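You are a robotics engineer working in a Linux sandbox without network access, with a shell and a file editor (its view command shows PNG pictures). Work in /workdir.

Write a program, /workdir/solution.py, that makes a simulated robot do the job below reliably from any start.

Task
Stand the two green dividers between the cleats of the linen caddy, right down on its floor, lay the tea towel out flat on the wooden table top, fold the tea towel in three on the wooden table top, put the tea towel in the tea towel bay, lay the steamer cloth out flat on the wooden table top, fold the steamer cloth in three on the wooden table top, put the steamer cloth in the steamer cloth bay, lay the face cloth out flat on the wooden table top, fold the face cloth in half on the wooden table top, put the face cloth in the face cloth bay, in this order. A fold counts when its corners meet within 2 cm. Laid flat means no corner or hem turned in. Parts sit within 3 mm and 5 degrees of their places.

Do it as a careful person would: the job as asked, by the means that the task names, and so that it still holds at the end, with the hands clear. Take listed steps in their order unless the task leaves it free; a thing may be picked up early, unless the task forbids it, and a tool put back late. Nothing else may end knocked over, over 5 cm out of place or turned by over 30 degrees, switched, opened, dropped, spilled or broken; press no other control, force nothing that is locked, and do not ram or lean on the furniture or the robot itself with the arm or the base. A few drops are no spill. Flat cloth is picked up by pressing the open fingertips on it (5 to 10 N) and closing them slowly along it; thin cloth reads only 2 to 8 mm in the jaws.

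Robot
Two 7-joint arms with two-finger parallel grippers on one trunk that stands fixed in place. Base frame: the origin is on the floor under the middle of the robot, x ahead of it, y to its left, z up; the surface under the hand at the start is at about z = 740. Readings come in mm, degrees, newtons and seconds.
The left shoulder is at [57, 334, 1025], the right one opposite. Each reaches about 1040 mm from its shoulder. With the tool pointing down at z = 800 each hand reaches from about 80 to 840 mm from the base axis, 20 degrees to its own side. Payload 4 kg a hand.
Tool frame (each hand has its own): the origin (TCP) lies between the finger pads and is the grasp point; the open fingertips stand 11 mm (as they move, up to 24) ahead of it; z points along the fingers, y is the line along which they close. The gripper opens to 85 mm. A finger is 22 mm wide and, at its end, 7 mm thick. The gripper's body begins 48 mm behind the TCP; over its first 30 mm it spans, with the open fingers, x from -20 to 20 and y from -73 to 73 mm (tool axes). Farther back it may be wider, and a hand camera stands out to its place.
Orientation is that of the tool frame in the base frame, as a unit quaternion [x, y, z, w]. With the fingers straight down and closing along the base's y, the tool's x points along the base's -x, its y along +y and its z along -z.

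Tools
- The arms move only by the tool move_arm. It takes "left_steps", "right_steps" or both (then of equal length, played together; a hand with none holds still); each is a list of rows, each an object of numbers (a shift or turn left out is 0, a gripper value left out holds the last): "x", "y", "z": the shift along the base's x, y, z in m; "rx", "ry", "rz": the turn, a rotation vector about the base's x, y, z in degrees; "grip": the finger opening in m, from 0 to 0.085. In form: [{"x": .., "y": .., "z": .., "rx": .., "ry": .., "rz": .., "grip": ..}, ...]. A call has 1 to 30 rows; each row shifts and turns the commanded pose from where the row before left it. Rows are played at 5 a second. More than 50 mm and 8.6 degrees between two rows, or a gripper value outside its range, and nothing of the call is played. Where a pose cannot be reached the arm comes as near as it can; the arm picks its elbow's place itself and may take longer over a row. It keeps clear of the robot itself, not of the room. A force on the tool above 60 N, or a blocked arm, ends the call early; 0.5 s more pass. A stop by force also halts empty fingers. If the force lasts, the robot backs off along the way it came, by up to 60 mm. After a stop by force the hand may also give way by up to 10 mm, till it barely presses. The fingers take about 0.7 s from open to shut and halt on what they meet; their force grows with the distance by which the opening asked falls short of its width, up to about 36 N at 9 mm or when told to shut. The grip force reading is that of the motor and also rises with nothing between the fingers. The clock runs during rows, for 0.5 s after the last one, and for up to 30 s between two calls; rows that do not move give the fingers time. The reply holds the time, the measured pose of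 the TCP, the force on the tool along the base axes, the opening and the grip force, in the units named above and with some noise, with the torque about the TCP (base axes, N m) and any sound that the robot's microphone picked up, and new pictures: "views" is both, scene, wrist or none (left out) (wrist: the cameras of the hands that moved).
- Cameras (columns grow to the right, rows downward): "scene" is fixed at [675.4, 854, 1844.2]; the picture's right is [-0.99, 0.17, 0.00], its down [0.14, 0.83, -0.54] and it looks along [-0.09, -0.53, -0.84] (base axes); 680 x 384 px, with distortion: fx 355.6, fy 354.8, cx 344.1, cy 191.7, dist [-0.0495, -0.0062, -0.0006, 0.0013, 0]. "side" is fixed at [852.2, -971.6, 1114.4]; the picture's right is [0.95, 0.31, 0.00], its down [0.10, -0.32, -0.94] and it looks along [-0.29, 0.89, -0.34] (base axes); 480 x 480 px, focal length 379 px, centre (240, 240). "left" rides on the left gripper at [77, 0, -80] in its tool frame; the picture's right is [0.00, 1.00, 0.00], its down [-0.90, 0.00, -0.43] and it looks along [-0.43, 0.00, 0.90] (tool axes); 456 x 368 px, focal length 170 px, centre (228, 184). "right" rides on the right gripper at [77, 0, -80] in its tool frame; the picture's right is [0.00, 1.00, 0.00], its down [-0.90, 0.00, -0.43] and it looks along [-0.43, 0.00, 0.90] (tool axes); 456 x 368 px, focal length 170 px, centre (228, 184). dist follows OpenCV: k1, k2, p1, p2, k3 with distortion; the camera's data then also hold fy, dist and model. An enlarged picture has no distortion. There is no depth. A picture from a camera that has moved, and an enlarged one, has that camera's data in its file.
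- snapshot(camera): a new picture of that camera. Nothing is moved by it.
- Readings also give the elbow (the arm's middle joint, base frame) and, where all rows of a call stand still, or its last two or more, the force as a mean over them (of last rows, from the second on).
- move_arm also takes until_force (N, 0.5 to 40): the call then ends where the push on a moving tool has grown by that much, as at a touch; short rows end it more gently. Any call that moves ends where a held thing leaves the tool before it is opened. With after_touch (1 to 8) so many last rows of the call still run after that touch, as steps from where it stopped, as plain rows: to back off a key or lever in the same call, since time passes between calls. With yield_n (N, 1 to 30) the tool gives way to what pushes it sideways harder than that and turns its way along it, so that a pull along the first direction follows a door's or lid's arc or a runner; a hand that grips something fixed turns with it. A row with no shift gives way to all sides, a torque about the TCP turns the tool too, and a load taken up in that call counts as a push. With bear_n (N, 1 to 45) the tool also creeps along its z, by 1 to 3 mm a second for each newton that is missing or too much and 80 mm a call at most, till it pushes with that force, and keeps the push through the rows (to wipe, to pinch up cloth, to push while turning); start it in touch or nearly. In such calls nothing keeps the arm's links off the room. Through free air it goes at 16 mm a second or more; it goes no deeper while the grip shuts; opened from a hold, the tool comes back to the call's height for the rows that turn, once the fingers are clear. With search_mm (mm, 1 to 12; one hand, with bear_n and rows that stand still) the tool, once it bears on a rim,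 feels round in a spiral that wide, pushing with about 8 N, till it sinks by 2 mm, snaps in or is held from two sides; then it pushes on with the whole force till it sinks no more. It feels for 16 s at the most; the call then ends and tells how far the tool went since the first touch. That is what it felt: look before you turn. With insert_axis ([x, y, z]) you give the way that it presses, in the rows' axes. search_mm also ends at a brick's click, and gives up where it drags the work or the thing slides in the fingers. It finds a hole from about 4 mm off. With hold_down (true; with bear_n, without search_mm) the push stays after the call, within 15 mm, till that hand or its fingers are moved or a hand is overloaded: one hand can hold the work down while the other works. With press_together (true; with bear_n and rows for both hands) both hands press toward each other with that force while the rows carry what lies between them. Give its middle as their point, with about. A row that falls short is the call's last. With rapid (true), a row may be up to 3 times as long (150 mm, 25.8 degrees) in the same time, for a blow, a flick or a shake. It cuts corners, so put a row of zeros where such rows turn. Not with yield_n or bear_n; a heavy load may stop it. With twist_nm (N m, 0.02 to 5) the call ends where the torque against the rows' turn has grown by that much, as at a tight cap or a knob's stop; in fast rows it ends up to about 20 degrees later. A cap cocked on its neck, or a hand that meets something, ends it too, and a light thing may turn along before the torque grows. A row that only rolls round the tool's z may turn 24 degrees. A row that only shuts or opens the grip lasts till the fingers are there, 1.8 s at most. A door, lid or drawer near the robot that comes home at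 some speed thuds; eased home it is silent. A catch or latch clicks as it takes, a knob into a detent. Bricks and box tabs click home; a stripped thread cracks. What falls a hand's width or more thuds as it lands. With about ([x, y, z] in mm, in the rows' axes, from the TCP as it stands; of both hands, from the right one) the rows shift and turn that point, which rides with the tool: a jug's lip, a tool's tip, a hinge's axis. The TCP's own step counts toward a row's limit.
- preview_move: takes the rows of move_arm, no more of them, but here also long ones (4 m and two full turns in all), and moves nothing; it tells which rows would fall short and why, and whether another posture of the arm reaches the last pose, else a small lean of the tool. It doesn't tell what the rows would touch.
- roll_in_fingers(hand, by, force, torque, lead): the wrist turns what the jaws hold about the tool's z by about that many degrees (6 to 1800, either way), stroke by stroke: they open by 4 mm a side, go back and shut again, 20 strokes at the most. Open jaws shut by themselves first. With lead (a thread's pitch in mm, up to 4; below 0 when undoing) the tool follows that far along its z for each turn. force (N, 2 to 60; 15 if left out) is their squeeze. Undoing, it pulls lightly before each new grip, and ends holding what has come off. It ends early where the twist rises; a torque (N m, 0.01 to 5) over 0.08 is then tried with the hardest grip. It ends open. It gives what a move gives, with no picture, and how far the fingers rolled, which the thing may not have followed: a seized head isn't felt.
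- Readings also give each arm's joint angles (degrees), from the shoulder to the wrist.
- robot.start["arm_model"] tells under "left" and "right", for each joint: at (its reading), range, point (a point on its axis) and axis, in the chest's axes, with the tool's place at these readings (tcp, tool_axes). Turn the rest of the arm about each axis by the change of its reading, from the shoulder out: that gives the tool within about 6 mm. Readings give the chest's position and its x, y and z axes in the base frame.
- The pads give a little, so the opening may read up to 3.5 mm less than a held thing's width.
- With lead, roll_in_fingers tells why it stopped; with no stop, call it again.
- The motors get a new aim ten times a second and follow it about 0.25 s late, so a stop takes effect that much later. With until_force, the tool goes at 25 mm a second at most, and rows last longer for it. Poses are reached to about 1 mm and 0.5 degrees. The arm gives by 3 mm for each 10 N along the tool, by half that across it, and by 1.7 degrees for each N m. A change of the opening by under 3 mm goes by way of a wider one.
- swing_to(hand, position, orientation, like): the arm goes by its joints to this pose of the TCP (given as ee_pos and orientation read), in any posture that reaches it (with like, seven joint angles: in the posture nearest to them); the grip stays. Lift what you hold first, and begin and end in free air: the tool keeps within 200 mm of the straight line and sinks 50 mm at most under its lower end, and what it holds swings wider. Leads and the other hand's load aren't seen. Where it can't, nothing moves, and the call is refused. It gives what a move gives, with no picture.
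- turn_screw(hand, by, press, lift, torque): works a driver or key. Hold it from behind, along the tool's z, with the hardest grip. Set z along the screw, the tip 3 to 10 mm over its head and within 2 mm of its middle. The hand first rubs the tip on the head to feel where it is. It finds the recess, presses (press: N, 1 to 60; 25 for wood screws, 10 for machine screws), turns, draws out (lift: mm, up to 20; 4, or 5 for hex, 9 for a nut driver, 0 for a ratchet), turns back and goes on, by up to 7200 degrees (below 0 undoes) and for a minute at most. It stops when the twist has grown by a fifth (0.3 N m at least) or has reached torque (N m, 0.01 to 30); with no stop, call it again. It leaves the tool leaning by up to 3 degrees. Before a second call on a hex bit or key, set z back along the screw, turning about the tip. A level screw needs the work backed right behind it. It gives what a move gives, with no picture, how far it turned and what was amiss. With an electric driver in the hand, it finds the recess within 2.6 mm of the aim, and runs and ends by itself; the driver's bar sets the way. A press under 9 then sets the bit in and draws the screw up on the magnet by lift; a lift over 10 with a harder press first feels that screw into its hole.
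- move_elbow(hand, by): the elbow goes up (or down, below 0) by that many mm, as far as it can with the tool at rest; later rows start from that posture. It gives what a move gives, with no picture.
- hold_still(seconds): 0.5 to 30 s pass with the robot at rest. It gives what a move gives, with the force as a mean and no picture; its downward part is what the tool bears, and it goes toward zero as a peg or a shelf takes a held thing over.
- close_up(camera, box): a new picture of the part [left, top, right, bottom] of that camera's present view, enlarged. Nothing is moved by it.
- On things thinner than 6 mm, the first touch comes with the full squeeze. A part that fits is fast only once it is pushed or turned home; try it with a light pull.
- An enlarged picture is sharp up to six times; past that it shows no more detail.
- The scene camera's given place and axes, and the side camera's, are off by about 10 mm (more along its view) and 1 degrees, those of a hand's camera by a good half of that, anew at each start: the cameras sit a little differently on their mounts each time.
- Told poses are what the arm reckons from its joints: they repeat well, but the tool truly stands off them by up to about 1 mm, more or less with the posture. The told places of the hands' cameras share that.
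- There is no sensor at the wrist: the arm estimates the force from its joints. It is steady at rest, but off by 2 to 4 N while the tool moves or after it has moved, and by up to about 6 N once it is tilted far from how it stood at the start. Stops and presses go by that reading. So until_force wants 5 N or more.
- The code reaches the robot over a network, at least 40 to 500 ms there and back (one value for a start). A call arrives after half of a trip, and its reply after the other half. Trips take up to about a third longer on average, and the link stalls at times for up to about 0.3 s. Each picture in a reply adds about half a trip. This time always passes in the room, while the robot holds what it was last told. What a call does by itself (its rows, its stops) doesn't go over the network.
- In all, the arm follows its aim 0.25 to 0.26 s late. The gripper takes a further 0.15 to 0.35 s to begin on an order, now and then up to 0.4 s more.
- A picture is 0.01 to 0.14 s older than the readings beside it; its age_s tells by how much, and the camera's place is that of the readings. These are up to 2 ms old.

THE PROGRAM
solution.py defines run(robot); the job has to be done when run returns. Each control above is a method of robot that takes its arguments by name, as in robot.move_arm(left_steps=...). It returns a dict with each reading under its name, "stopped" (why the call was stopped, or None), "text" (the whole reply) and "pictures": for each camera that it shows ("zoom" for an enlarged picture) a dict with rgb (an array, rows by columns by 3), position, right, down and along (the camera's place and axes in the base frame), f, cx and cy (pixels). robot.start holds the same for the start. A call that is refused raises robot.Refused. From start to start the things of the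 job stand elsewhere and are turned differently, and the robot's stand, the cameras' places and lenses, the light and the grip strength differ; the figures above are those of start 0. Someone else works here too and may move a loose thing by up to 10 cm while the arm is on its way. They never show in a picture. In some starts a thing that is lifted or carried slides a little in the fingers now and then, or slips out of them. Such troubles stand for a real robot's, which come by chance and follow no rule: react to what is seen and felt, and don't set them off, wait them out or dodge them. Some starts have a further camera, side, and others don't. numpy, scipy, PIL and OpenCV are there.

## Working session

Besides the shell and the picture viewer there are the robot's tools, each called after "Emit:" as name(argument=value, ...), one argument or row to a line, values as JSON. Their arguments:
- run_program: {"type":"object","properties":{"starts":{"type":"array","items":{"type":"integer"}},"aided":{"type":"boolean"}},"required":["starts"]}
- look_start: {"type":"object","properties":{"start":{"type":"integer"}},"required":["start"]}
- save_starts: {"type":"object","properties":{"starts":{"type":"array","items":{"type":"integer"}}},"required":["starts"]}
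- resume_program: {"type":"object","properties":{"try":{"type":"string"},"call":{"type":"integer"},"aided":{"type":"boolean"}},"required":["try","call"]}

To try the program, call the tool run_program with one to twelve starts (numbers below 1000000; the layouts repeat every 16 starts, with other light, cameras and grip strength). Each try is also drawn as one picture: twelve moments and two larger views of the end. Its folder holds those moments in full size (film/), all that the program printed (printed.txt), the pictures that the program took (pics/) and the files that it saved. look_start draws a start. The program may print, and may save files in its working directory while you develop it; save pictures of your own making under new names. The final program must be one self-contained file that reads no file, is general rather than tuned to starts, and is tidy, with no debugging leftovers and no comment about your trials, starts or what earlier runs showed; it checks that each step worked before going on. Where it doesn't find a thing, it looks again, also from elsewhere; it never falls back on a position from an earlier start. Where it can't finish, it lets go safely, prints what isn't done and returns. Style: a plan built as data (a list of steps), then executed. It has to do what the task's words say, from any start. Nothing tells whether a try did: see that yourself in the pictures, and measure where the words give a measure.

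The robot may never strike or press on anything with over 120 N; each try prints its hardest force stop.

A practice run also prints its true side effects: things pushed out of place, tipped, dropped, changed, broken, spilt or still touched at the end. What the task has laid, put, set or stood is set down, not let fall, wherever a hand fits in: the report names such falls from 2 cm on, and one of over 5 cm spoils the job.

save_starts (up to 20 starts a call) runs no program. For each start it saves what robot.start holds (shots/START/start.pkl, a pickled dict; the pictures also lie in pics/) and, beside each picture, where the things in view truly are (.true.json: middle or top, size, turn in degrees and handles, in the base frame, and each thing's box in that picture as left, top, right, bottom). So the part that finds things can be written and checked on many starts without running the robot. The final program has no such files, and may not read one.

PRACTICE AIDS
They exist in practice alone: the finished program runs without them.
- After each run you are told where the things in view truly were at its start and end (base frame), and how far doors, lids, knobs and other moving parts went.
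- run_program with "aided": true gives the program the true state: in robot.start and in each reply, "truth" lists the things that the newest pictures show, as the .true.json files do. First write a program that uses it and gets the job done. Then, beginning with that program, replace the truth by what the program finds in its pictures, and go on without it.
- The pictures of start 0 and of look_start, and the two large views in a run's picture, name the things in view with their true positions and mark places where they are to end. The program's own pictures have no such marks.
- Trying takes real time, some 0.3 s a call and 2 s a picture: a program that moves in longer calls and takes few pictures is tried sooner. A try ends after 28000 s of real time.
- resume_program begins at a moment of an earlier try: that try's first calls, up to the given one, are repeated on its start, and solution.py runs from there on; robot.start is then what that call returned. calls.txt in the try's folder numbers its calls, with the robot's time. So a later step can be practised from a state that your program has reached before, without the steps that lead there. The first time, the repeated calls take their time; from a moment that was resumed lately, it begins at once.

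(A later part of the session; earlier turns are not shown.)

```bash
cd /workdir; cat dev/p4_dividers.py dev/p5_shape.py
```

```text
# ---------------------------------------------------------------- dividers

def loose_dividers(bench, view):
    """The green bars outside the caddy, each as wide as it looks at the height of a standing divider's top."""
    plan = Plan(view, (bench.low[0] - 60, bench.caddy.centre[1]), bench.high, bench.z + DIVIDER_HEIGHT, 2.0)
    green = morph(plan.classes == GREEN, cv2.MORPH_OPEN, 1)
    glint = morph(green, cv2.MORPH_DILATE, 5) & (plan.classes == GREY)
    mask = (green | glint) & ~plan.inside(bench.caddy.corners(2))
    points, depths = plan.places(mask), cv2.distanceTransform(np.uint8(mask), cv2.DIST_L2, 5)[mask] * plan.cell
    bars, weights = [], depths.copy()
    for _ in range(4):
        lines = []
        for angle in range(180):
            counts = np.histogram(points @ across(bearing(angle)), np.arange(-1501, 1502, 2), weights=weights)[0]
            counts = np.convolve(counts, [1, 2, 3, 3, 3, 2, 1], "same")
            lines.append((counts.max(), angle, 2 * counts.argmax() - 1500))
        strength, angle, offset = max(lines)
        line = Box(offset * across(bearing(angle)), angle, DIVIDER_TOP)
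        along, aside = line.local(points).T
        filled = np.histogram(along[np.abs(aside) < 5], np.arange(-1502, 1503, 4))[0] > 2
        score = np.convolve(filled, np.r_[[-2] * 3, 0, [1] * 73, 0, [-2] * 3], "same")
        if score.max() > 25 and strength > 1200:
            middle = line.point((4 * np.median(np.flatnonzero(score == score.max())) - 1500, 0))
            bars.append(Box(middle, angle, (DIVIDER_TOP[0], 2 * np.percentile(depths[np.abs(aside) < 5], 75))))
        weights[np.abs(aside) < 25] = 0
    return bars


def misalignment(bar, other):
    return abs(bar.local(other.centre)[1]) + 2 * abs(wrap(bar.angle - other.angle, 180))


def upper_face(bench, bar, size, height):
    """A face of this size at this height, measured exactly from right over the bar; None if the bar shows no such face."""
    z, frame = bench.z + height, bar.corners(25)
    plan = Plan(bench.view("right", np.insert(frame, 2, z, 1)), frame.min(0), frame.max(0), z, 0.6)
    greenness = np.log((plan.rgb[..., 1] + 4.0) / (plan.rgb[..., 0] + 4.0))
    face, shares = plan.fit(greenness, bar._replace(size=size), [(np.zeros(2), size)], (14, 5, 3))
    return face if shares.min() > 0.5 else None


def spot_divider(bench):
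    """Bring the right camera straight over a loose divider that stands and give its top; a fallen one is righted first."""
    lookouts = [Box(bench.caddy.point(p), 0.0, DIVIDER_TOP) for p in ((-30, 235), (-30, 380), (-30, 60), (120, 330))]
    bars, fallen = loose_dividers(bench, bench.view("right")), []
    for _ in range(14):
        if not bars and not lookouts:
            break
        aim = bars[0] if bars else lookouts.pop(0)
        aim = aim._replace(angle=15 + wrap(aim.angle - 15, 180))
        bench.travel({"right": bench.camera_over("right", aim.point((50, 0)), 305 if bars else 420, aim.angle, 12)})
        bars = sorted(loose_dividers(bench, bench.view("right")), key=lambda bar: misalignment(aim, bar))
        if not bars or misalignment(aim, bars[0]) > 12 or length(aim.centre - bars[0].centre) > 30:
            continue
        bar = bars.pop(0)
        bar = bar._replace(angle=aim.angle + wrap(bar.angle - aim.angle, 180))
        if bar.size[1] < 22:
            if top := upper_face(bench, bar, DIVIDER_TOP, DIVIDER_HEIGHT):
                return top
            bars.append(bar)
        elif not bars or any(misalignment(bar, other) < 20 for other in fallen):
            if not stand_up(bench, bar):
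                draw_clear(bench, bar)
            bars = [bar]
        else:
            fallen.append(bar)
            bars.append(bar)
    raise Trouble("no loose divider is to be found standing")


def divider_grasp(bench, hand, tips, angle):
    """The hand's pose on a divider, and the one rolled just enough to be in reach; the divider follows that roll."""
    for roll, pitch in sorted(itertools.product(range(-12, 13, 4), range(-32, 33, 4)), key=lambda lean: 8 * abs(lean[0]) + abs(lean[1])):
        rot = tool(angle, pitch)
        level = Pose(tips + 11 * abs(math.sin(math.radians(pitch))) * UP - TIP * rot.apply(UP), rot)
        grasp = pivoted(level, tips, at(bearing(angle), 0), roll)
        if bench.arms.slack(hand, grasp) > 0 and bench.clear(grasp):
            return level, grasp
    raise Trouble("the divider is out of reach")


def shut_on(arms, hand, grasp, width):
    """Go down over a divider and grip it; tells whether it reads this wide, and lets go if not."""
    opening, above = arms.grip[hand], arms.aim[hand]
    if arms.move({hand: grasp}, 25, until_force=7):
        arms.settle(hand, grasp)
        arms.move({hand: [Pose(grip=0.0), Pose()]})
    if abs(arms.opening(hand) - width) < 4:
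        return True
    arms.go({hand: [Pose(grip=opening), above]})
    return False


def draw_clear(bench, bar):
    """Press on a divider that leans on something or lies close by it, and draw it away from the caddy."""
    way = across(bearing(bar.angle))
    way *= math.copysign(1, way @ (bar.centre - bench.caddy.centre))
    touch, _ = divider_grasp(bench, "right", at(bar.centre + way * (bar.size[1] / 2 - 9), bench.z + 4), bar.angle)
    bench.travel({"right": raised(touch, 55, 0.0)})
    if not bench.arms.move({"right": touch}, 25, until_force=7):
        bench.arms.move({"right": shifted(bench.arms.aim["right"], at(45 * way, 0))}, 30, bear_n=6)
    bench.arms.go({"right": raised(bench.arms.aim["right"], 70)})


def stand_up(bench, bar):
    """Hand a divider that lies flat from the right hand to the left, each leaning halfway, and stand it where it lay."""
    arms, thickness = bench.arms, DIVIDER_TOP[1]
    face = upper_face(bench, bar, np.array([DIVIDER_TOP[0], DIVIDER_HEIGHT]), thickness)
    if not (face and all(bench.on_table(face.point((40, side * 38)), 3) for side in (-1, 1))):
        return False
    lying, _ = divider_grasp(bench, "right", at(face.point((40, 0)), bench.z + 1), face.angle)
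    standing, _ = divider_grasp(bench, "left", at(face.point((-65, 0)), bench.z + 24), face.angle)
    bench.travel({"right": raised(lying, 25, 57.0)})
    if not shut_on(arms, "right", lying, DIVIDER_HEIGHT):
        return False

    def aloft(pose, height, roll):
        middle = at(face.centre, bench.z + height / 2)
        pose = pivoted(pivoted(pose, middle, UP, -face.angle), middle, (1, 0, 0), roll)
        return shifted(pose, at((500, face.centre[1] + 40), bench.z + 110) - middle)

    giving, taking = aloft(lying, thickness, 45), aloft(standing, DIVIDER_HEIGHT, -45)
    backed = {hand: shifted(pose, -45 * pose.rot.apply(UP)) for hand, pose in (("right", giving), ("left", taking))}
    arms.go({"right": [raised(lying, 70), giving]}, 150)
    arms.go({"left": bench.approach("left", backed["left"]._replace(grip=30.0), bench.z + 200)[1:]})
    if not shut_on(arms, "left", taking, thickness):
        arms.go({"left": bench.rest("left")})
        arms.go({"right": [raised(lying, 70), raised(lying, 15)]}, 150)
        raise Trouble("the left hand missed the divider")
    arms.go({"right": [Pose(grip=62.0), Pose(), backed["right"], bench.rest("right")]}, 150)
    arms.go({"left": [raised(standing, 70), raised(standing, 15)]}, 150)
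    arms.move({"left": raised(standing, -4)}, 25, until_force=8)
    arms.go({"left": [Pose(grip=30.0), raised(standing, 70)]})
    bench.travel({"left": bench.rest("left")})
    return True


def pick_divider(bench):
    """Grip a loose divider by its middle; gives its top as it stood and the hand's two poses on it."""
    top = spot_divider(bench)
    level, grasp = divider_grasp(bench, "right", at(top.centre, bench.z + 24), top.angle)
    if bench.caddy.holds(top.centre, 36):
        grasp = shifted(grasp, at(2.5 * across(bearing(bench.caddy.angle)), 0))
    bench.travel({"right": raised(grasp, 32, 23.0)})
    bench.arms.settle("right", raised(grasp, 28))
    if green_share(bench.view("right"), [at(top.point((along, 0)), bench.z + DIVIDER_HEIGHT) for along in range(-90, 31, 5)]) < 0.6:
        raise Trouble("the divider has been moved")
    if not shut_on(bench.arms, "right", grasp, DIVIDER_TOP[1]):
        raise Trouble("the fingers missed the divider")
    return top, level, grasp


def green_share(view, points):
    """How many of these points in space look green, as a share."""
    red, green, _ = cv2.remap(view.picture["rgb"], np.float32(view.pixels([points])), None, cv2.INTER_LINEAR)[0].T + 4.0
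    return float(np.mean(green > 1.15 * red))


def way_into_slot(bench, seat, floor):
    """Poses that feel the held divider in, leaning so that an edge leads: one end to the wall, then its side to the cleats."""
    lengthwise, sideways = (at(bearing(bench.caddy.angle + turn), 0) for turn in (90, 0))
    options = []
    for side, lean in itertools.product((-1, 1), (20, 14)):
        leaning = pivoted(seat, floor + side * DIVIDER_TOP[1] / 2 * sideways, lengthwise, side * lean)
        slanted = pivoted(leaning, floor + DIVIDER_TOP[0] / 2 * lengthwise, sideways, -2.2)
        steps = [(slanted, -3, -3, 12), (slanted, -3, -3, 0), (slanted, 2, -3, 0), (leaning, 1.6, -3, 2), (leaning, 1.2, -3, -2.5),
                 (leaning, 1.2, 2, -2.5), (seat, 1.2, 1.6, -2.5), (seat, 1.2, 1.6, -8)]
        steps = [shifted(pose, along * lengthwise + side * aside * sideways + (CLEAT_HEIGHT + height) * UP) for pose, along, aside, height in steps]
        options.append((min(bench.arms.slack("right", steps[0]), 10) + lean / 10, steps))
    return max(options, key=lambda option: option[0])[1]


def is_seated(bench, slot):
    """Whether a divider shows in this slot from wall to wall and, pressed on its top, proves to stand on the floor."""
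    view, z = bench.search_caddy(LABELS), bench.z + CADDY_FLOOR + DIVIDER_HEIGHT
    for end in (-1, 1):
        if green_share(view, [at(bench.caddy.point((SLOTS[slot] + aside, end * along)), z) for along in range(70, 145, 6) for aside in (-2, 2)]) < 0.4:
            return False
    touch = bench.stance("right", at(bench.caddy.point((SLOTS[slot], 0)), z), bench.caddy.angle, 0.0, level=True)
    bench.travel({"right": raised(touch, 24, 0.0)})
    bench.arms.move({"right": raised(touch, -8)}, 25, until_force=10)
    height = bench.arms.measured("right").pos[2] - touch.pos[2]
    bench.arms.go({"right": raised(touch, 70)})
    return abs(height) < 2.5


def seat_divider(bench, slot):
    """Stand a loose divider between a pair of cleats, down on the caddy's floor."""
    arms = bench.arms
    if is_seated(bench, slot):
        return
    top, level, grasp = pick_divider(bench)
    turn = Rotation.from_euler("z", bench.caddy.angle + math.copysign(90, top.angle + 30) - top.angle, degrees=True)
    floor = at(bench.caddy.point((SLOTS[slot], 0)), bench.z + CADDY_FLOOR)
    seat = Pose(floor + turn.apply(level.pos - at(top.centre, bench.z)), turn * level.rot)
    entry, *way = way_into_slot(bench, seat, floor)
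    if arms.move({"right": [raised(grasp, 62), raised(entry, 6), entry]}, 200):
        arms.settle("right", entry)
        if arms.move({"right": way[:5]}, 20, until_force=14) and arms.move({"right": way[5:]}, 20, until_force=14):
            arms.move({"right": raised(way[-1], 5 - CLEAT_HEIGHT)}, 20, until_force=14)
    seated = arms.measured("right").pos[2] < seat.pos[2] + 8 and arms.opening("right") > 8
    if not seated and arms.opening("right") > 8:
        upright = raised(way[-1], arms.aim["right"].pos[2] - way[-1].pos[2] + 1)
        arms.move({"right": [upright, raised(seat, 56)]}, 40)
        arms.go({"right": [raised(grasp, 62), raised(grasp, 24)]}, 200)
        arms.move({"right": raised(grasp, -3)}, 25, until_force=9)
    arms.go({"right": [Pose(grip=30.0), raised(arms.aim["right"], 70)]})
    if not (seated and is_seated(bench, slot)):
        raise Trouble("the divider did not go down between the cleats")


# ---------------------------------------------------------------- seeing cloth

# bite: the opening that raises a ridge in a corner; crease: how far from its hem the fold is pinched;
# overshoot: how far past the other hem that crease is carried, as the cloth gives way meanwhile.
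Cloth = namedtuple("Cloth", "name colour length width thickness layers bay bay_width bite crease overshoot")
TEA_TOWEL = Cloth("tea towel", BLUE, 380.0, 250.0, 2.0, 3, -150.0, 165.0, 38.0, 0.333, 0.0)
STEAMER_CLOTH = Cloth("steamer cloth", GREY, 250.0, 250.0, 2.0, 3, 3.5, 118.0, 38.0, 0.321, 10.0)
FACE_CLOTH = Cloth("face cloth", PINK, 240.0, 240.0, 5.0, 2, 153.5, 158.0, 58.0, 0.483, 0.0)
CLOTHS = (TEA_TOWEL, STEAMER_CLOTH, FACE_CLOTH)

Tip = namedtuple("Tip", "index xy inward angle")


def fabric(plan, cloth):
    """The cells of a plan that show this cloth; the tea towel's white checks are told by the blue beside them."""
    blue = morph(plan.classes == BLUE, cv2.MORPH_OPEN, 1.5 / plan.cell)
    checks = morph(blue, cv2.MORPH_DILATE, 9 / plan.cell) & np.isin(plan.classes, (BLUE, GREY))
    mask = checks if cloth.colour == BLUE else (plan.classes == cloth.colour) & ~checks
    return morph(morph(mask, cv2.MORPH_CLOSE, 1.5 / plan.cell), cv2.MORPH_OPEN, 1 / plan.cell)


class Shape:
    """The outline of a cloth seen from above, as points a millimetre apart that run counterclockwise."""

    def __init__(self, plan, mask):
        self.plan = plan
        contour = max(cv2.findContours(np.uint8(mask), cv2.RETR_EXTERNAL, cv2.CHAIN_APPROX_NONE)[0], key=len)
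        self.mask = cv2.fillPoly(np.zeros(mask.shape, np.uint8), [contour], 1) > 0
        self.area = self.mask.sum() * plan.cell ** 2
        self.centre = plan.places(self.mask).mean(0)
        ring = gaussian_filter1d(plan.xy(contour[:, 0]), 1.0, axis=0, mode="wrap")
        ring = np.vstack([ring, ring[:1]])
        run = np.r_[0, np.cumsum(np.linalg.norm(np.diff(ring, axis=0), axis=1))]
        self.outline = np.transpose([np.interp(np.arange(0, run[-1], 1.0), run, ring[:, k]) for k in (0, 1)])

    def stretch_of(self, first, last):
        return self.outline[np.arange(first, last + 1) % len(self.outline)]

    @cached_property
    def tips(self):
        """The outward bends of the outline."""
        ahead, behind = (np.roll(self.outline, shift, 0) - self.outline for shift in (-14, 14))
        bend = np.degrees(np.arctan2(behind[:, 1] * ahead[:, 0] - behind[:, 0] * ahead[:, 1], (behind * ahead).sum(1))) % 360
        tips = []
        for k in np.flatnonzero((bend < 150) & (bend == minimum_filter1d(bend, 25, mode="wrap"))):
            sides = [self.stretch_of(k + 5, k + 20), self.stretch_of(k - 20, k - 5)[::-1]]
            ways = [unit(side[8:].mean(0) - side[:8].mean(0)) for side in sides]
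            angle = (heading(ways[1]) - heading(ways[0])) % 360
            tips.append(Tip(k, self.outline[k], bearing(heading(ways[0]) + angle / 2), angle))
        return tips

    @cached_property
    def frame(self):
        """The four corners, counterclockwise, at which straight lines along the outline's sides meet."""
        corners = cv2.boxPoints(cv2.minAreaRect(np.float32(self.outline))).astype(float)
        corners = corners[np.argsort([heading(corner - self.centre) for corner in corners])]
        for reach in (25, 8):
            lines = []
            for start, end in zip(corners, np.roll(corners, -1, 0)):
                way = unit(end - start)
                along, aside = ((self.outline - start) @ np.transpose([way, across(way)])).T
                side = self.outline[(np.abs(aside) < reach) & (along > 12) & (along < length(end - start) - 12)]
                line = cv2.fitLine(np.float32(side), cv2.DIST_L1, 0, 0.01, 0.01).ravel() if len(side) > 30 else np.r_[way, start]
                lines.append(np.r_[across(line[:2]), -across(line[:2]) @ line[2:]])
            meetings = np.cross(np.roll(lines, 1, 0), lines)
            corners = meetings[:, :2] / meetings[:, 2:]
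        return corners

    @cached_property
    def sides(self):
        """The length of the frame from each corner to the next."""
        return np.linalg.norm(np.roll(self.frame, -1, 0) - self.frame, axis=1)

    def size_errors(self, long, short):
        """How much longer each side of the frame is than that of a rectangle of this size."""
        return min((self.sides - size for size in ((long, short) * 2, (short, long) * 2)), key=length)

    def nearest_point(self, xy):
        return self.outline[np.argmin(np.linalg.norm(self.outline - xy, axis=1))]

    def depth(self, xy):
        """How far inside the outline each place lies; below 0 outside."""
        inside, outside = (cv2.distanceTransform(np.uint8(mask), cv2.DIST_L2, 5) for mask in (self.mask, ~self.mask))
        cells = np.clip(np.int32(np.round(self.plan.cells(xy))), 0, np.array(self.mask.shape[::-1]) - 1)
        return (inside - outside)[cells[..., 1], cells[..., 0]] * self.plan.cell


def cloth_on_table(bench, plan, cloth):
    """The largest patch of this cloth in a plan, the caddy left out; None if there is none to speak of."""
    mask = next(blobs(fabric(plan, cloth) & ~plan.inside(bench.caddy.corners(3))), None)
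    return Shape(plan, mask) if mask is not None and mask.sum() * plan.cell ** 2 > 4000 else None


def overview(bench, place, height=470.0):
    bench.travel({"left": bench.camera_over("left", place + (45, 0), height), "right": bench.rest("right")})
    return Plan(bench.view("left"), bench.low + 4, bench.high - 4, bench.z, 2.0)


def find_cloth(bench, cloth):
    """Bring the left camera over a cloth and give its shape."""
    lookouts = [bench.caddy.point(p) for p in ((40, 560), (100, 760), (150, 330), (-100, 400))]
    place = bench.places.get(cloth, lookouts[0])
    for _ in range(8):
        shape = cloth_on_table(bench, overview(bench, place), cloth)
        if shape is None and not lookouts:
            break
        if shape is None:
            place = lookouts.pop(0)
            continue
        low, high = np.maximum(shape.outline.min(0) - 45, bench.low + 4), np.minimum(shape.outline.max(0) + 45, bench.high - 4)
        if length((low + high) / 2 - place) < 75:
            view = bench.view("left", np.insert(Box((low + high) / 2, 0.0, high - low).corners(), 2, bench.z, 1))
            shape = cloth_on_table(bench, Plan(view, low, high, bench.z + cloth.thickness, 0.8), cloth)
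            if shape:
                bench.places[cloth] = shape.centre
                return shape
        place = (low + high) / 2
    raise Trouble("the %s is not to be found on the table" % cloth.name)


def bay_of(bench, cloth):
    return Box(bench.caddy.point((cloth.bay, 0)), bench.caddy.angle, (cloth.bay_width, DIVIDER_TOP[0] + 2))


def cloth_in_bay(bench, cloth):
    """Bring the right camera over a cloth's bay and give the shape of what shows of the cloth there, if any."""
    bay = bay_of(bench, cloth)
    bench.travel({"left": bench.rest("left"), "right": bench.camera_over("right", bay.point((0, 35)), 340, bay.angle + 90, 12)})
    frame, z = bay.corners(45), bench.z + CADDY_FLOOR + cloth.layers * cloth.thickness
    plan = Plan(bench.view("right", np.insert(frame, 2, z, 1)), frame.min(0), frame.max(0), z, 0.8)
    mask = max(itertools.islice(blobs(fabric(plan, cloth)), 4), key=lambda mask: (mask & plan.inside(bay.corners())).sum(), default=None)
    return Shape(plan, mask) if mask is not None and mask.sum() * plan.cell ** 2 > 6000 else None


def has_moved(bench, cloth, shape, hand, rise):
    """Whether the camera of a hand that hovers over a cloth sees it elsewhere; rise is how high the cloth may stand."""
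    view = bench.view(hand)
    plan = Plan(view, np.maximum(view.eye[:2] - 190, bench.low + 6), np.minimum(view.eye[:2] + 190, bench.high - 6), shape.plan.z, 2.0)
    wrong = 0
    for mask, sign in ((plan.classes == WOOD, 1), (fabric(plan, cloth) & ~plan.inside(bench.caddy.corners(60)), -1)):
        places = plan.places(mask)
        leeway = 8 + rise * np.linalg.norm(places - view.eye[:2], axis=1) / (view.eye[2] - bench.z - rise)
        wrong += (sign * shape.depth(places) > leeway).sum() * plan.cell ** 2
    return wrong > 500
```

```bash
cd /workdir; cat dev/p6_grip.py dev/p8_plan.py
```

```text
# ---------------------------------------------------------------- holding cloth

Hold = namedtuple("Hold", "xy inward floor", defaults=(0.0,))
Bite = namedtuple("Bite", "opening tilt swivel crosswise force", defaults=(False, 9.0))
Station = namedtuple("Station", "xy z turn span", defaults=(0.0, None))


class Touch(namedtuple("Touch", "pose drift")):
    """Shut fingertips on the table; the hand moves by drift for each millimetre that they open."""

    def opened(self, opening):
        """The pose in which the lower fingertip touches the table at this opening; the fingers swing on links."""
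        slope = abs(self.pose.rot.apply([0, 1, 0])[2])
        reach = math.sqrt(57 ** 2 - (opening / 2 - 6) ** 2) - 56.7
        return Pose(self.pose.pos + at(self.drift * opening, (opening / 2 + 7) * slope + reach), self.pose.rot, float(opening))


class Finger:
    """One hand's part in a grip. The outer fingertip comes down on the hold and gathers the cloth toward the inner one."""

    def __init__(self, bench, hand, hold, yaw, bite, middle):
        self.bench, self.hand, self.hold, self.yaw, self.bite = bench, hand, hold, yaw, bite
        way = bearing(yaw if bite.crosswise else yaw + 90)
        self.inward = way * np.sign(way @ hold.inward)
        self.place = hold.xy + bite.opening * self.inward
        self.offset = self.place - middle
        touches = (Touch(pivoted(pose, tips_of(pose), at(across(self.inward), 0), -bite.tilt), -0.5 * self.inward)
                   for pose in bench.stances(hand, at(self.place, bench.z + hold.floor), yaw, level=True))
        self.touch = next((touch for touch in touches if bench.arms.slack(hand, touch.opened(bite.opening)) > 0), None)

    def fits(self, shape):
        """Whether both fingertips come down on the table, clear of the caddy and of other cloths."""
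        if self.touch is None or self.hold.floor > 0:
            return self.touch is not None
        places = self.place + (np.outer((-0.5, 0, 0.5), bearing(self.yaw + 90)) + self.touch.drift) * (self.bite.opening + 4)
        other = (shape.plan.sample(np.isin(shape.plan.classes, (BLUE, PINK, GREY)), places[None])[0] > 0.5) & (shape.depth(places) < -5)
        return not other.any() and all(self.bench.on_table(xy, 24) for xy in places)

    def carrying(self, station):
        offset = self.offset if station.span is None else unit(self.offset) * station.span / 2
        place = (self.hand, at(station.xy + turned(offset, station.turn), self.bench.z + station.z), self.yaw + station.turn)
        return station.z < 10 and self.bench.stance(*place, level=True) or self.bench.stance(*place)

    def strain(self, poses, route):
        """A cost for leaning and twisting the hand; None if the wrist cannot follow the route."""
        if any(pose is None for pose in poses):
            return None
        turns = [0, 0, 0] + [station.turn for station in route]
        twists = [self.yaw + turn - self.bench.arms.azimuth(self.hand, pose.pos) for turn, pose in zip(turns, poses)]
        leans = [math.degrees(math.acos(min(-pose.rot.apply(UP)[2], 1))) for pose in (poses[2], poses[-1])]
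        slope = abs(poses[-1].rot.apply([0, 1, 0])[2])
        return None if np.abs(twists).max() > 150 else 1.5 * leans[0] + 0.6 * leans[1] + 300 * slope + 0.1 * np.abs(twists).max()


def finger_options(bench, shape, hand, hold, bite, middle, route):
    """The ways in which a hand can take a hold and follow a route, as (cost, finger, poses)."""
    options = []
    for swivel, side in itertools.product({0, bite.swivel / 2, -bite.swivel / 2, bite.swivel, -bite.swivel}, (0, 180) if bite.crosswise else (90, -90)):
        azimuth = bench.arms.azimuth(hand, hold.xy)
        finger = Finger(bench, hand, hold, azimuth + wrap(heading(hold.inward) + swivel + side - azimuth), bite, middle)
        if finger.fits(shape) and abs(finger.yaw + route[-1].turn - bench.arms.azimuth(hand, route[-1].xy)) < 170:
            wide = finger.touch.opened(bite.opening)
            poses = [raised(wide, 60), wide, finger.touch.opened(0), *map(finger.carrying, route)]
            strain = finger.strain(poses, route)
            if strain is not None:
                options.append((strain + 0.8 * abs(swivel), finger, poses))
    return options


def middle_of(holds, bite):
    """The point between the hands once they have shut on these holds."""
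    return np.mean([hold.xy + bite.opening * hold.inward for hold in holds], 0)


def choose_grip(bench, shape, holds, bite, routes=None):
    """The easiest way to take these holds and follow one of the (cost, stations) routes; None if there is none."""
    middle = middle_of(holds, bite)
    routes = routes or [(0, [Station(middle, 50)])]
    best, best_cost = None, math.inf
    for (route_cost, route), hands in itertools.product(routes, itertools.permutations(HANDS, len(holds))):
        leftward = (holds[0].xy - holds[-1].xy) * (1 if hands[0] == "left" else -1)
        crossed = any(turned(unit(leftward), turn)[1] < -0.25 for turn in [0] + [station.turn for station in route])
        if crossed or route_cost > best_cost:
            continue
        resting = {hand: [bench.rest(hand)] * (len(route) + 3) for hand in HANDS}
        for choice in itertools.product(*(finger_options(bench, shape, hand, hold, bite, middle, route) for hand, hold in zip(hands, holds))):
            costs, fingers, paths = zip(*choice)
            if route_cost + sum(costs) < best_cost and bench.arms.path_gap(resting | dict(zip(hands, paths))) > 8:
                best, best_cost = Grip(bench, fingers, route, route_cost + sum(costs)), route_cost + sum(costs)
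    return best


class Grip:
    """One or two hands that pinch a cloth and take it along a route."""

    def __init__(self, bench, fingers, route, cost):
        self.bench, self.arms, self.route, self.cost = bench, bench.arms, route, cost
        self.fingers = {finger.hand: finger for finger in fingers}
        self.touches = {finger.hand: finger.touch for finger in fingers}
        self.bite = fingers[0].bite

    def hover(self, opening):
        goals = {hand: self.bench.within_reach(hand, raised(touch.opened(opening), 60, opening)) for hand, touch in self.touches.items()}
        self.bench.travel({hand: self.bench.rest(hand) for hand in HANDS} | goals)

    def stroke(self, openings, height, force, drag=(0.0, 0.0)):
        """Press the fingertips on the cloth, slide them through these openings, then drag the cloth by so much."""
        arms = self.arms
        arms.move({hand: raised(touch.opened(openings[0]), height) for hand, touch in self.touches.items()}, 120)
        for _ in range(4):
            arms.move({hand: [Pose()] * 5 for hand in self.touches}, bear_n=force)
            if min(arms.force(hand)[2] for hand in self.touches) > 0.6 * force:
                break
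        paths = {hand: [Pose(arms.aim[hand].pos + touch.opened(opening).pos - touch.opened(openings[0]).pos + (k / 50, 0, 0), None, opening)
                        for k, opening in enumerate(openings[1:], 1)] for hand, touch in self.touches.items()}
        arms.move({hand: path + [shifted(path[-1], at(drag, 0))] for hand, path in paths.items()}, 50, bear_n=force)

    def take(self, cloth, shape, rise):
        """Pinch the cloth, unless it has been moved; lets go again if a hand comes up empty."""
        self.hover(self.bite.opening)
        if length(shape.centre - self.bench.doubted) > 4 and any(has_moved(self.bench, cloth, shape, hand, rise) for hand in self.fingers):
            self.bench.doubted = shape.centre
            raise Trouble("the %s has been moved" % cloth.name)
        self.stroke([*np.arange(self.bite.opening, 3.9, -5.0), 0.0, 0.0], 2 + 1.5 * cloth.thickness, self.bite.force)
        for _ in range(2):
            slack = [hand for hand in self.fingers if self.arms.holds(hand) and self.arms.state[hand + "_finger_force"] < 20]
            if slack:
                self.arms.move({hand: [Pose(grip=max(self.arms.opening(hand) + 1.5, 3.5)), Pose(grip=0.0)] for hand in slack})
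        self.arms.move({hand: raised(self.arms.aim[hand], 12) for hand in self.fingers}, 60)
        missed = [finger.hold.xy for hand, finger in self.fingers.items() if not self.arms.holds(hand)]
        self.bench.misses = self.bench.misses + missed if missed else []
        if missed:
            self.unpinch(cloth)
            raise Trouble("the fingers missed the %s" % cloth.name)

    def span(self):
        return length(np.subtract(*(tips_of(self.arms.measured(hand)) for hand in self.fingers)))

    def paths(self, stations):
        paths = {hand: [f.carrying(station) for station in stations] for hand, f in self.fingers.items()}
        return None if any(pose is None for path in paths.values() for pose in path) else paths

    def carry(self, stations, speed):
        """Go through the stations; if that fails or a hand loses its hold, put the cloth down on the table."""
        paths = self.paths(stations)
        if not (paths and self.arms.move(paths, speed) and all(map(self.arms.holds, self.fingers))):
            self.put_down()
            raise Undone("the cloth could not be carried: %s" % (self.arms.state["stopped"] or "it slipped or was out of reach"))

    def stretch(self, station, most):
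        """Draw the hands apart till the cloth is taut between them; gives the span that leaves it so."""
        paths = self.paths([station._replace(span=most)])
        if paths and most > self.span() and not self.arms.move(paths, 16, until_force=6):
            return self.span() - 5
        return self.span()

    def put_down(self):
        """Lower whatever is held to the middle of the table, the hands staying as they are to each other."""
        tips = np.mean([tips_of(self.arms.aim[hand]) for hand in self.fingers], 0)
        goal = work_area(self.bench).centre - (60, 0)
        for height in (max(tips[2], self.bench.z + 150), self.bench.z + 12):
            paths = {}
            for hand in self.fingers:
                now = self.arms.aim[hand]
                others = np.mean([tips_of(self.arms.aim[h]) for h in self.fingers], 0)
                place = at(goal + (tips_of(now) - others)[:2], height)
                paths[hand] = self.bench.stance(hand, place, yaw_of(now)) or Pose(place - TIP * now.rot.apply(UP), now.rot)
            self.arms.move(paths, 200)
        self.let_go()

    def unpinch(self, cloth, turn=0.0, drag=(0.0, 0.0)):
        """Undo the pinch where the hands are now, turned by so much: the fingers open on the table and draw the crease flat."""
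        for hand, finger in self.fingers.items():
            now = self.arms.aim[hand]
            self.touches[hand] = Touch(raised(now, self.bench.z + finger.hold.floor - tips_of(now)[2]), -0.5 * turned(finger.inward, turn))
        self.stroke(np.arange(0, self.bite.opening + 12, 6.0), 2 + cloth.thickness, 6, drag)
        self.arms.move({hand: self.bench.within_reach(hand, raised(self.arms.aim[hand], 70)) for hand in self.fingers})

    def let_go(self, way=(0.0, 0.0)):
        """Open the fingers, easing the pinched edge over along this way, and lift the hands clear."""
        now = {hand: self.arms.aim[hand] for hand in self.fingers}
        self.arms.move({hand: [Pose(grip=22.0), shifted(pose, at(way, 1)), shifted(pose, at(way, 70))] for hand, pose in now.items()}, 120)

    def smooth_down(self, way):
        """Open the fingers a little, ease the pinched edge over along this way, press it flat and lift the hands clear."""
        now = {hand: self.arms.aim[hand] for hand in self.fingers}
        self.arms.move({hand: [Pose(grip=2 * self.arms.opening(hand) + 8), Pose(), Pose(), shifted(pose, at(way, 3))] for hand, pose in now.items()}, 60)
        self.arms.move({hand: [Pose()] * 8 for hand in now}, bear_n=6)
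        self.arms.move({hand: shifted(pose, at(way, 70)) for hand, pose in now.items()}, 120)


def work_area(bench):
    """The stretch of table beside the caddy that both hands reach."""
    near, right = max(bench.low[0] + 36, 335.0), bench.caddy.corners()[:, 1].max() + 60
    return Box(np.array([near + 210, right + 135]), 0.0, (420.0, 270.0))


# ---------------------------------------------------------------- the plan

Step = namedtuple("Step", "words action subject tries")

PLAN = [
    Step("find the table and the caddy", Bench.survey, (), 3),
    Step("stand a divider between the far cleats", seat_divider, ("far",), 8),
    Step("stand a divider between the near cleats", seat_divider, ("near",), 8),
    Step("lay the tea towel out flat", lay_flat, (TEA_TOWEL,), 14),
    Step("fold the tea towel in three", fold, (TEA_TOWEL,), 6),
    Step("put the tea towel in its bay", stow, (TEA_TOWEL,), 6),
    Step("lay the steamer cloth out flat", lay_flat, (STEAMER_CLOTH,), 14),
    Step("fold the steamer cloth in three", fold, (STEAMER_CLOTH,), 6),
    Step("put the steamer cloth in its bay", stow, (STEAMER_CLOTH,), 6),
    Step("lay the face cloth out flat", lay_flat, (FACE_CLOTH,), 14),
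    Step("fold the face cloth in half", fold, (FACE_CLOTH,), 6),
    Step("put the face cloth in its bay", stow, (FACE_CLOTH,), 6),
]


def run(robot):
    bench, failures, index = Bench(robot), Counter(), 0
    while index < len(PLAN) and failures[index] < PLAN[index].tries:
        step = PLAN[index]
        try:
            step.action(bench, *step.subject)
            index += 1
        except (Trouble, robot.Refused) as trouble:
            print("%s: %s" % (step.words, trouble))
            failures[index] += 1
            bench.free_hands()
            if isinstance(trouble, Undone):
                index = [other.subject for other in PLAN].index(step.subject)
    bench.free_hands()
    for step in PLAN[index:]:
        print("not done:", step.words)
```

```bash
cd /workdir; cat dev/p7_cloth.py
```

```text
# ---------------------------------------------------------------- laying out, folding and stowing

Lay = namedtuple("Lay", "centre held corners by_hem")
Fault = namedtuple("Fault", "depth xy inward corner")
AHEAD = np.array([1.0, 0.0])
STRAIGHT = 8.0
CORNER_DEPTH, SWEEP = 15.0, 3.0
ARC = ((0.08, 0.2), (0.25, 0.38), (0.5, 0.45), (0.75, 0.38), (0.92, 0.2), (1, 0))


def descent(end, way, hang, turn, floor=0.0, drag=30.0):
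    """Stations that let a cloth hanging this long down while drawing it out along a way, the fingers stopping at end."""
    return [Station(end - way * (hang + drag) * back, floor + z, turn)
            for back, z in ((1, hang + 14), (0.9, hang - 10), (0.65, 0.66 * hang), (0.15, 0.13 * hang + 4), (0, 8))]


def ascent(middle, top):
    """Stations that lift a cloth from where it was pinched and bring it to the top station."""
    return [Station(middle, min(90, 0.5 * top.z)),
            Station(middle + 0.15 * (top.xy - middle), 0.8 * top.z, top.turn / 3),
            Station(middle + 0.6 * (top.xy - middle), top.z, top.turn * 2 / 3), top]


def hang_routes(middle, body, lays):
    """Routes that lift a cloth whose body lies this way from the fingers and lay it by one of the (cost, end, way, hang) lays."""
    routes = []
    for cost, end, way, hang in lays:
        shortest = wrap(heading(-way) - heading(body))
        for turn in (shortest, shortest - math.copysign(360, shortest)):
            if abs(turn) < 215:
                down = descent(end, way, hang, turn, drag=45.0)[:-1] + [Station(end, 24, turn), Station(end - SWEEP * way, 8, turn)]
                routes.append((cost + 0.1 * abs(turn), ascent(middle, down[0]) + down))
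    return routes


def misses_at(bench, tip):
    return sum(length(xy - tip.xy) < 60 for xy in bench.misses)


def cornerness(bench, cloth, shape):
    """For each tip of the outline, how likely it is a corner that the fingers can get, and what the last lay made of it."""
    lay = bench.last_lay.get(cloth)
    likely = np.array([0.65 * math.exp(-((tip.angle - 88) / 17) ** 2) for tip in shape.tips])
    places, roles = np.array([tip.xy for tip in shape.tips]), [None] * len(likely)
    if lay and length(shape.centre - lay.centre) < 130:
        distances = np.linalg.norm(places[:, None] - lay.held, axis=-1)
        if distances.min(0).max() < 50:
            trailing = distances.sum(1).argmax()
            likely[trailing] = 0.7 + likely[trailing] / 2
            for k, corner in zip(distances.argmin(0), lay.corners):
                likely[k] = max(likely[k], 0.9 * corner)
            roles = ["held" if distance < 50 else "trailed" if not lay.by_hem and length(xy - places[trailing]) < 45 else None
                     for xy, distance in zip(places, distances.min(1))]
    return likely * [0.6 ** max(misses_at(bench, tip) - 1, 0) for tip in shape.tips], roles


def corner_holds(bench, cloth, tips):
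    """The holds and the bite that raise a ridge across these tips; deeper ones where the fingers have come up empty."""
    misses = min(max(misses_at(bench, tip) for tip in tips), 3)
    holds = [Hold(tip.xy + tip.inward * (CORNER_DEPTH + 3 * misses), tip.inward) for tip in tips]
    return holds, Bite(cloth.bite + 6 * misses, 0.0, 24)


def inset(cloth):
    """How far from its corner a cloth is held."""
    return CORNER_DEPTH + cloth.bite


def diagonal(cloth):
    """How far the cloth hangs below fingers that hold one corner."""
    return math.hypot(cloth.length, cloth.width) - inset(cloth)


def hem_candidates(shape, cloth, likely, roles):
    """Pairs of tips that may be the ends of one hem, as (score, first, second), the best first."""
    pairs = []
    for (i, a), (j, b) in itertools.permutations(enumerate(shape.tips), 2):
        chord, run = length(b.xy - a.xy), (b.index - a.index) % len(shape.outline)
        if 125 < chord < cloth.length + 10 and run < 1.7 * chord and max(likely[i], likely[j]) > 0.55:
            bulge = np.abs((shape.stretch_of(a.index, a.index + run) - a.xy) @ across(unit(b.xy - a.xy))).max()
            straight = math.exp(-(bulge / (0.12 * chord)) ** 2)
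            whole = max(weight * math.exp(-((chord - side + 6) / 16) ** 2) for side, weight in ((cloth.width, 1), (cloth.length, 0.5)))
            reach = min(chord / cloth.width, 1) - 0.5 * (chord > cloth.width + 10)
            futile = bool(roles[i]) == bool(roles[j]) if "trailed" in roles else roles[i] == roles[j] == "held"
            pairs.append((likely[i] + likely[j] + 0.5 * straight + 0.5 * whole * (0.4 + 0.6 * straight) + 0.7 * reach - 0.8 * futile, i, j))
    return sorted(pairs, reverse=True)


def lay_down(bench, cloth, grip, stations, hang, corners, by_hem):
    """Draw the hanging cloth out along the stations, undo the pinch, and note where the held tips are."""
    grip.carry(stations, 200)
    end, way = stations[-1], unit(stations[-1].xy - stations[0].xy)
    held = np.array([tips_of(bench.arms.aim[hand])[:2] - inset(cloth) * turned(f.inward, end.turn) + (SWEEP + 8) * way for hand, f in grip.fingers.items()])
    grip.unpinch(cloth, end.turn, (SWEEP + 8) * way)
    bench.last_lay[cloth] = Lay(end.xy - way * (hang / 2 - 20), held, corners, by_hem)
    bench.places[cloth] = bench.last_lay[cloth].centre


def hang_by_tip(bench, cloth, shape, lays, turn_over=False):
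    """Lift the cloth by its likeliest corner and draw it out on the table; its lowest point, a corner, trails."""
    likely, roles = cornerness(bench, cloth, shape)
    best = (-math.inf, None, 0.0)
    for k in np.argsort(-likely):
        score = 150 * likely[k] + 0.2 * length(shape.tips[k].xy - shape.centre) - 90 * (roles[k] == "held")
        if score > best[0]:
            (hold,), bite = corner_holds(bench, cloth, [shape.tips[k]])
            routes = [(cost + abs(skew) / 2, route) for skew in (0, 40, -40)
                      for cost, route in hang_routes(middle_of([hold], bite), turned(hold.inward, skew + 180 * turn_over), lays)]
            grip = choose_grip(bench, shape, [hold], bite, routes)
            if grip and score - grip.cost > best[0]:
                best = (score - grip.cost, grip, likely[k])
    _, grip, corner = best
    if grip is None:
        raise Trouble("no tip of the %s is in reach" % cloth.name)
    grip.take(cloth, shape, 45)
    grip.carry(grip.route[:4], 250)
    lay_down(bench, cloth, grip, grip.route[4:], diagonal(cloth), [corner > 0.7 and not turn_over], False)


def hang_by_hem(bench, cloth, shape):
    """Lift the cloth by two tips of one hem, draw that taut and lay the cloth out; False if no such hem is in reach."""
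    likely, roles = cornerness(bench, cloth, shape)
    area, margin = work_area(bench), 0.7 * inset(cloth)
    hang, near = cloth.length - margin, area.point((-0.15 * area.size[0] - 0.35 * cloth.length, 0))
    lays = [(0, near + (margin + 14) * AHEAD, -AHEAD, hang), (10, near + hang * AHEAD, AHEAD, hang)]
    best = (-math.inf, None, ())
    for score, i, j in hem_candidates(shape, cloth, likely, roles)[:6]:
        if score > max(best[0], 1.9):
            holds, bite = corner_holds(bench, cloth, [shape.tips[i], shape.tips[j]])
            routes = hang_routes(middle_of(holds, bite), across(unit(holds[1].xy - holds[0].xy)), lays)
            grip = choose_grip(bench, shape, holds, bite, routes)
            if grip and score - grip.cost / 300 > best[0]:
                best = (score - grip.cost / 300, grip, (i, j))
    _, grip, pair = best
    if grip is None:
        return False
    grip.take(cloth, shape, 35)
    grip.carry(grip.route[:4], 250)
    most = cloth.length - 2 * margin + 25
    span = grip.stretch(grip.route[3], most)
    aside = np.array([0.0, max(span + 2 * margin + 10 - area.size[1], 0) / 2])
    down = [station._replace(xy=station.xy + aside, span=span) for station in grip.route[4:]]
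    whole = min(abs(span + 2 * margin - side) for side in (cloth.width, cloth.length)) < 22
    lay_down(bench, cloth, grip, down if grip.paths(down) else grip.route[4:], hang, [whole or likely[k] > 0.7 for k in pair], span < most - 10)
    return True


def turned_in(shape):
    """Where the outline falls short of its frame, the deepest place first."""
    faults = []
    for k, corner in enumerate(shape.frame):
        way, back = (unit(shape.frame[(k + step) % 4] - corner) for step in (1, -1))
        inward = unit(way + back)
        faults.append(Fault(((shape.outline - corner) @ inward).min(), corner, inward, True))
        side = corner + np.outer(np.arange(35, shape.sides[k] - 35, 5), way)
        if len(side):
            depths = -shape.depth(side)
            faults.append(Fault(depths.max(), side[depths.argmax()], across(way), False))
    return sorted(faults, key=lambda fault: -fault.depth)


def is_spread(shape, cloth, leeway):
    return np.abs(shape.size_errors(cloth.length, cloth.width)).max() < leeway and shape.area > (1 - leeway / 200) * cloth.length * cloth.width


def is_flat(shape, cloth):
    return is_spread(shape, cloth, 12) and turned_in(shape)[0].depth < STRAIGHT


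def stroke_out(bench, cloth, shape, fault):
    """Pin the cloth with one finger and stroke what is turned up outward with the other."""
    grip = choose_grip(bench, shape, [Hold(fault.xy - 6 * fault.inward, fault.inward)], Bite(min(2 * fault.depth + 26, 84.0), -1.5, 20))
    if grip:
        grip.hover(0.0)
        grip.stroke(np.linspace(0, grip.bite.opening, round(grip.bite.opening / 6)), 1 + cloth.thickness, 6)
        bench.arms.go({hand: bench.within_reach(hand, raised(bench.arms.aim[hand], 60)) for hand in grip.fingers})
    return bool(grip)


def pinch_out(bench, cloth, shape, fault):
    """Pinch a ridge into a curled corner, which straightens it, and draw that flat again."""
    hold, bite = Hold(fault.xy + 9 * fault.inward, fault.inward), Bite(38.0, 0.0, 12, crosswise=True, force=7.0)
    grip = fault.corner and fault.depth < 18 and choose_grip(bench, shape, [hold], bite)
    if grip:
        grip.take(cloth, shape, 15)
        grip.unpinch(cloth)
    return bool(grip)


def mend(bench, cloth, shape, tried):
    """Work on the worst fault of a cloth that is spread out, in a way not yet tried there in vain; False if there is none."""
    fault = turned_in(shape)[0]
    if is_spread(shape, cloth, 20) and STRAIGHT <= fault.depth < 32 and len(tried) < 6:
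        for remedy in (pinch_out, stroke_out):
            if not any(used is remedy and length(fault.xy - old.xy) < 45 and fault.depth > old.depth - 3 for used, old in tried):
                tried.append((remedy, fault))
                if remedy(bench, cloth, shape, fault):
                    return True
    return False


def lane(bench, cloth):
    """The lay that draws a cloth out along the work area by one tip."""
    return 0, work_area(bench).point((diagonal(cloth) / 2 + 6, 0)), AHEAD, diagonal(cloth)


def take_out(bench, cloth):
    """Lift a cloth that lies badly in its bay back onto the table."""
    shape, bay = cloth_in_bay(bench, cloth), bay_of(bench, cloth)
    if shape is None:
        return
    spots = bay.point([(aside * (cloth.bay_width / 2 - 35), along) for aside in (-1, 0, 1) for along in range(-90, 91, 10)])
    spot, way = spots[np.argmax(shape.depth(spots))], across(bearing(bay.angle))
    hold = Hold(spot - 22 * way, way, CADDY_FLOOR)
    down = descent(*lane(bench, cloth)[1:], 0.0)
    grip = choose_grip(bench, shape, [hold], Bite(44.0, 0.0, 0), [(0, [Station(spot, down[0].z)] + down)])
    if grip is None:
        raise Trouble("the %s is out of reach in the caddy" % cloth.name)
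    bench.doubted = shape.centre
    grip.take(cloth, shape, 20)
    grip.carry(grip.route, 200)
    grip.let_go()


def make_room(bench, cloth):
    """Have this cloth on the table, and move the others out of the work area, each to the freest lane."""
    area = work_area(bench)
    for _ in range(5):
        plan = overview(bench, bench.caddy.point((40, 560)), 500)
        shapes = {c: shape for c in CLOTHS[CLOTHS.index(cloth):] if (shape := cloth_on_table(bench, plan, c))}
        bench.places.update({c: shape.centre for c, shape in shapes.items()})
        in_the_way = [c for c in shapes if c is not cloth and area.holds(plan.places(shapes[c].mask), 20).sum() * plan.cell ** 2 > 800]
        if not in_the_way:
            return None if cloth in shapes else take_out(bench, cloth)
        other, lays = in_the_way[0], []
        taken = sum(shape.mask for c, shape in shapes.items() if c is not other)
        for y in np.arange(bench.high[1] - 110, area.centre[1] + 270, -30):
            end = np.array([bench.low[0] + 70 + diagonal(other), y])
            track = end - np.array([(0, 0), (0.7, 0.36), (1, 0), (0.7, -0.36)]) * diagonal(other)
            lays.append(((taken * plan.inside(track)).sum() * plan.cell ** 2 / 100, end, AHEAD, diagonal(other)))
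        hang_by_tip(bench, other, find_cloth(bench, other), sorted(lays, key=lambda lay: lay[0])[:2])
    raise Trouble("there is no room on the table")


def lay_flat(bench, cloth):
    """Hang and draw out the cloth, by one tip or by a hem, and mend it, till it lies flat where it can be folded."""
    make_room(bench, cloth)
    tried, areas = [], []
    for _ in range(24):
        shape = find_cloth(bench, cloth)
        if is_flat(shape, cloth) and folding_grip(bench, cloth, shape):
            return
        if not mend(bench, cloth, shape, tried):
            tried, areas = [], areas + [shape.area]
            stalled = len(areas) > 3 and max(areas[-3:]) < 1.03 * max(areas[:-3])
            if stalled or not hang_by_hem(bench, cloth, shape):
                hang_by_tip(bench, cloth, shape, [lane(bench, cloth)], turn_over=stalled and is_spread(shape, cloth, 20))
                areas = []
    raise Trouble("the %s would not lie flat" % cloth.name)


def folding_grip(bench, cloth, shape):
    """The easiest grip that folds a flat cloth so that it can then be stowed, with the way it draws; None if there is none."""
    bite, grips = Bite(36.0 + 2 * cloth.thickness, 0.0, 0), []
    for k in range(4):
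        a, b, c, d = np.roll(shape.frame, -k, 0)
        way, run = unit(c + d - a - b), length(c + d - a - b) / 2
        if run > cloth.length - 30:
            aside, ridge, width = 14 * unit(b - a), bite.opening / 2, run / cloth.layers + 6
            holds = [Hold(start + (end - start) * cloth.crease + side * aside - ridge * way, way) for start, end, side in ((a, d, 1), (b, c, -1))]
            middle = middle_of(holds, bite)
            if cloth.layers == 3:
                travel = (c + d) / 2 + (cloth.overshoot - ridge) * way - middle
                route = [Station(middle + share * travel, 8 + rise * length(travel)) for share, rise in ARC]
                edge = d - width * way, c - width * way
            else:
                end = middle + way * (run / 2 - 2 * ridge)
                route = [Station(middle - ridge * way, run / 4)] + descent(end, way, run / 2 - ridge, 0.0, cloth.thickness)
                edge = c - ridge * way, d - ridge * way
            grip = choose_grip(bench, shape, holds, bite, [(0, route)])
            later = grip and stowing_grip(bench, cloth, shape, *edge, width)
            if later:
                grips.append((grip.cost + later.cost, k, grip, way))
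    return min(grips)[2:] if grips else None


def fold(bench, cloth):
    """Pinch a crease across the cloth and draw it over: from a third to the far hem, or from the middle till both halves trail."""
    shape = find_cloth(bench, cloth)
    choice = is_flat(shape, cloth) and folding_grip(bench, cloth, shape)
    if not choice:
        raise Undone("the %s no longer lies flat within reach" % cloth.name)
    grip, way = choice
    grip.take(cloth, shape, 8)
    grip.carry(grip.route, 120)
    grip.let_go(0.43 * grip.bite.opening * way)
    bench.leading_edges[cloth] = -way if cloth.layers == 3 else way
    bench.places[cloth] = grip.route[-1].xy - way * cloth.length / cloth.layers / 2
    if not is_folded(find_cloth(bench, cloth), cloth):
        raise Undone("the corners of the %s do not meet" % cloth.name)


def is_folded(shape, cloth):
    width = cloth.length / cloth.layers
    errors = shape.size_errors(cloth.width, width)
    return -25 < errors.min() and errors.max() < 20 and shape.area < (cloth.width + 12) * (width + 18)


def stowing_grip(bench, cloth, shape, a, b, width):
    """The grip that takes a folded cloth by its edge from a to b and draws it over a wall into its bay, so that all layers trail."""
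    along, bay = unit(b - a), bay_of(bench, cloth)
    holds = [Hold(corner + side * 25 * along - 8 * across(along), across(along)) for corner, side in ((a, 1), (b, -1))]
    bite = Bite(44.0, 4.0, 0, force=7.0)
    middle, hang, routes = middle_of(holds, bite), width - 28, []
    top = CADDY_FLOOR + DIVIDER_HEIGHT
    for side in (-1, 1):
        way = side * bearing(bay.angle)
        turn, wall = wrap(heading(-way) - heading(across(along))), bay.centre - way * cloth.bay_width / 2
        up = [Station(middle + across(along) * hang * share, z, turn * turning)
              for share, z, turning in ((0.15, 0.6 * hang, 0), (0.45, top + hang + 30, 0), (0.45, top + hang + 30, 0.5))]
        down = [Station(wall + way * run, z, turn) for run, z in ((-26, top + hang + 30), (-26, top + hang - 20), (0.45 * hang, top + 0.5 * hang),
                                                                  (0.9 * hang, CADDY_FLOOR + 0.35 * hang), ((cloth.bay_width - width) / 2 + hang, CADDY_FLOOR + 9))]
        routes.append((0.3 * abs(turn), up + down))
    return choose_grip(bench, shape, holds, bite, routes)


def stow(bench, cloth):
    """Pinch all layers at the edge where the top one would else fall open, carry the cloth hanging and lay it into its bay."""
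    bench.search_caddy(SEATED_DIVIDERS)
    shape = find_cloth(bench, cloth)
    edge = np.argmax((shape.frame + np.roll(shape.frame, -1, 0)) @ bench.leading_edges[cloth])
    grip = is_folded(shape, cloth) and stowing_grip(bench, cloth, shape, *np.roll(shape.frame, -edge, 0)[:2], shape.sides.min())
    if not grip:
        raise Undone("the %s no longer lies folded within reach" % cloth.name)
    grip.take(cloth, shape, 22)
    grip.carry(grip.route[:4], 150)
    grip.carry(grip.route[4:], 80)
    grip.smooth_down(16 * unit(grip.route[-1].xy - grip.route[-2].xy))
    shape = cloth_in_bay(bench, cloth)
    if not (shape and is_folded(shape, cloth) and bay_of(bench, cloth).holds(shape.outline, 6).all()):
        raise Undone("the %s does not lie folded in its bay" % cloth.name)
```

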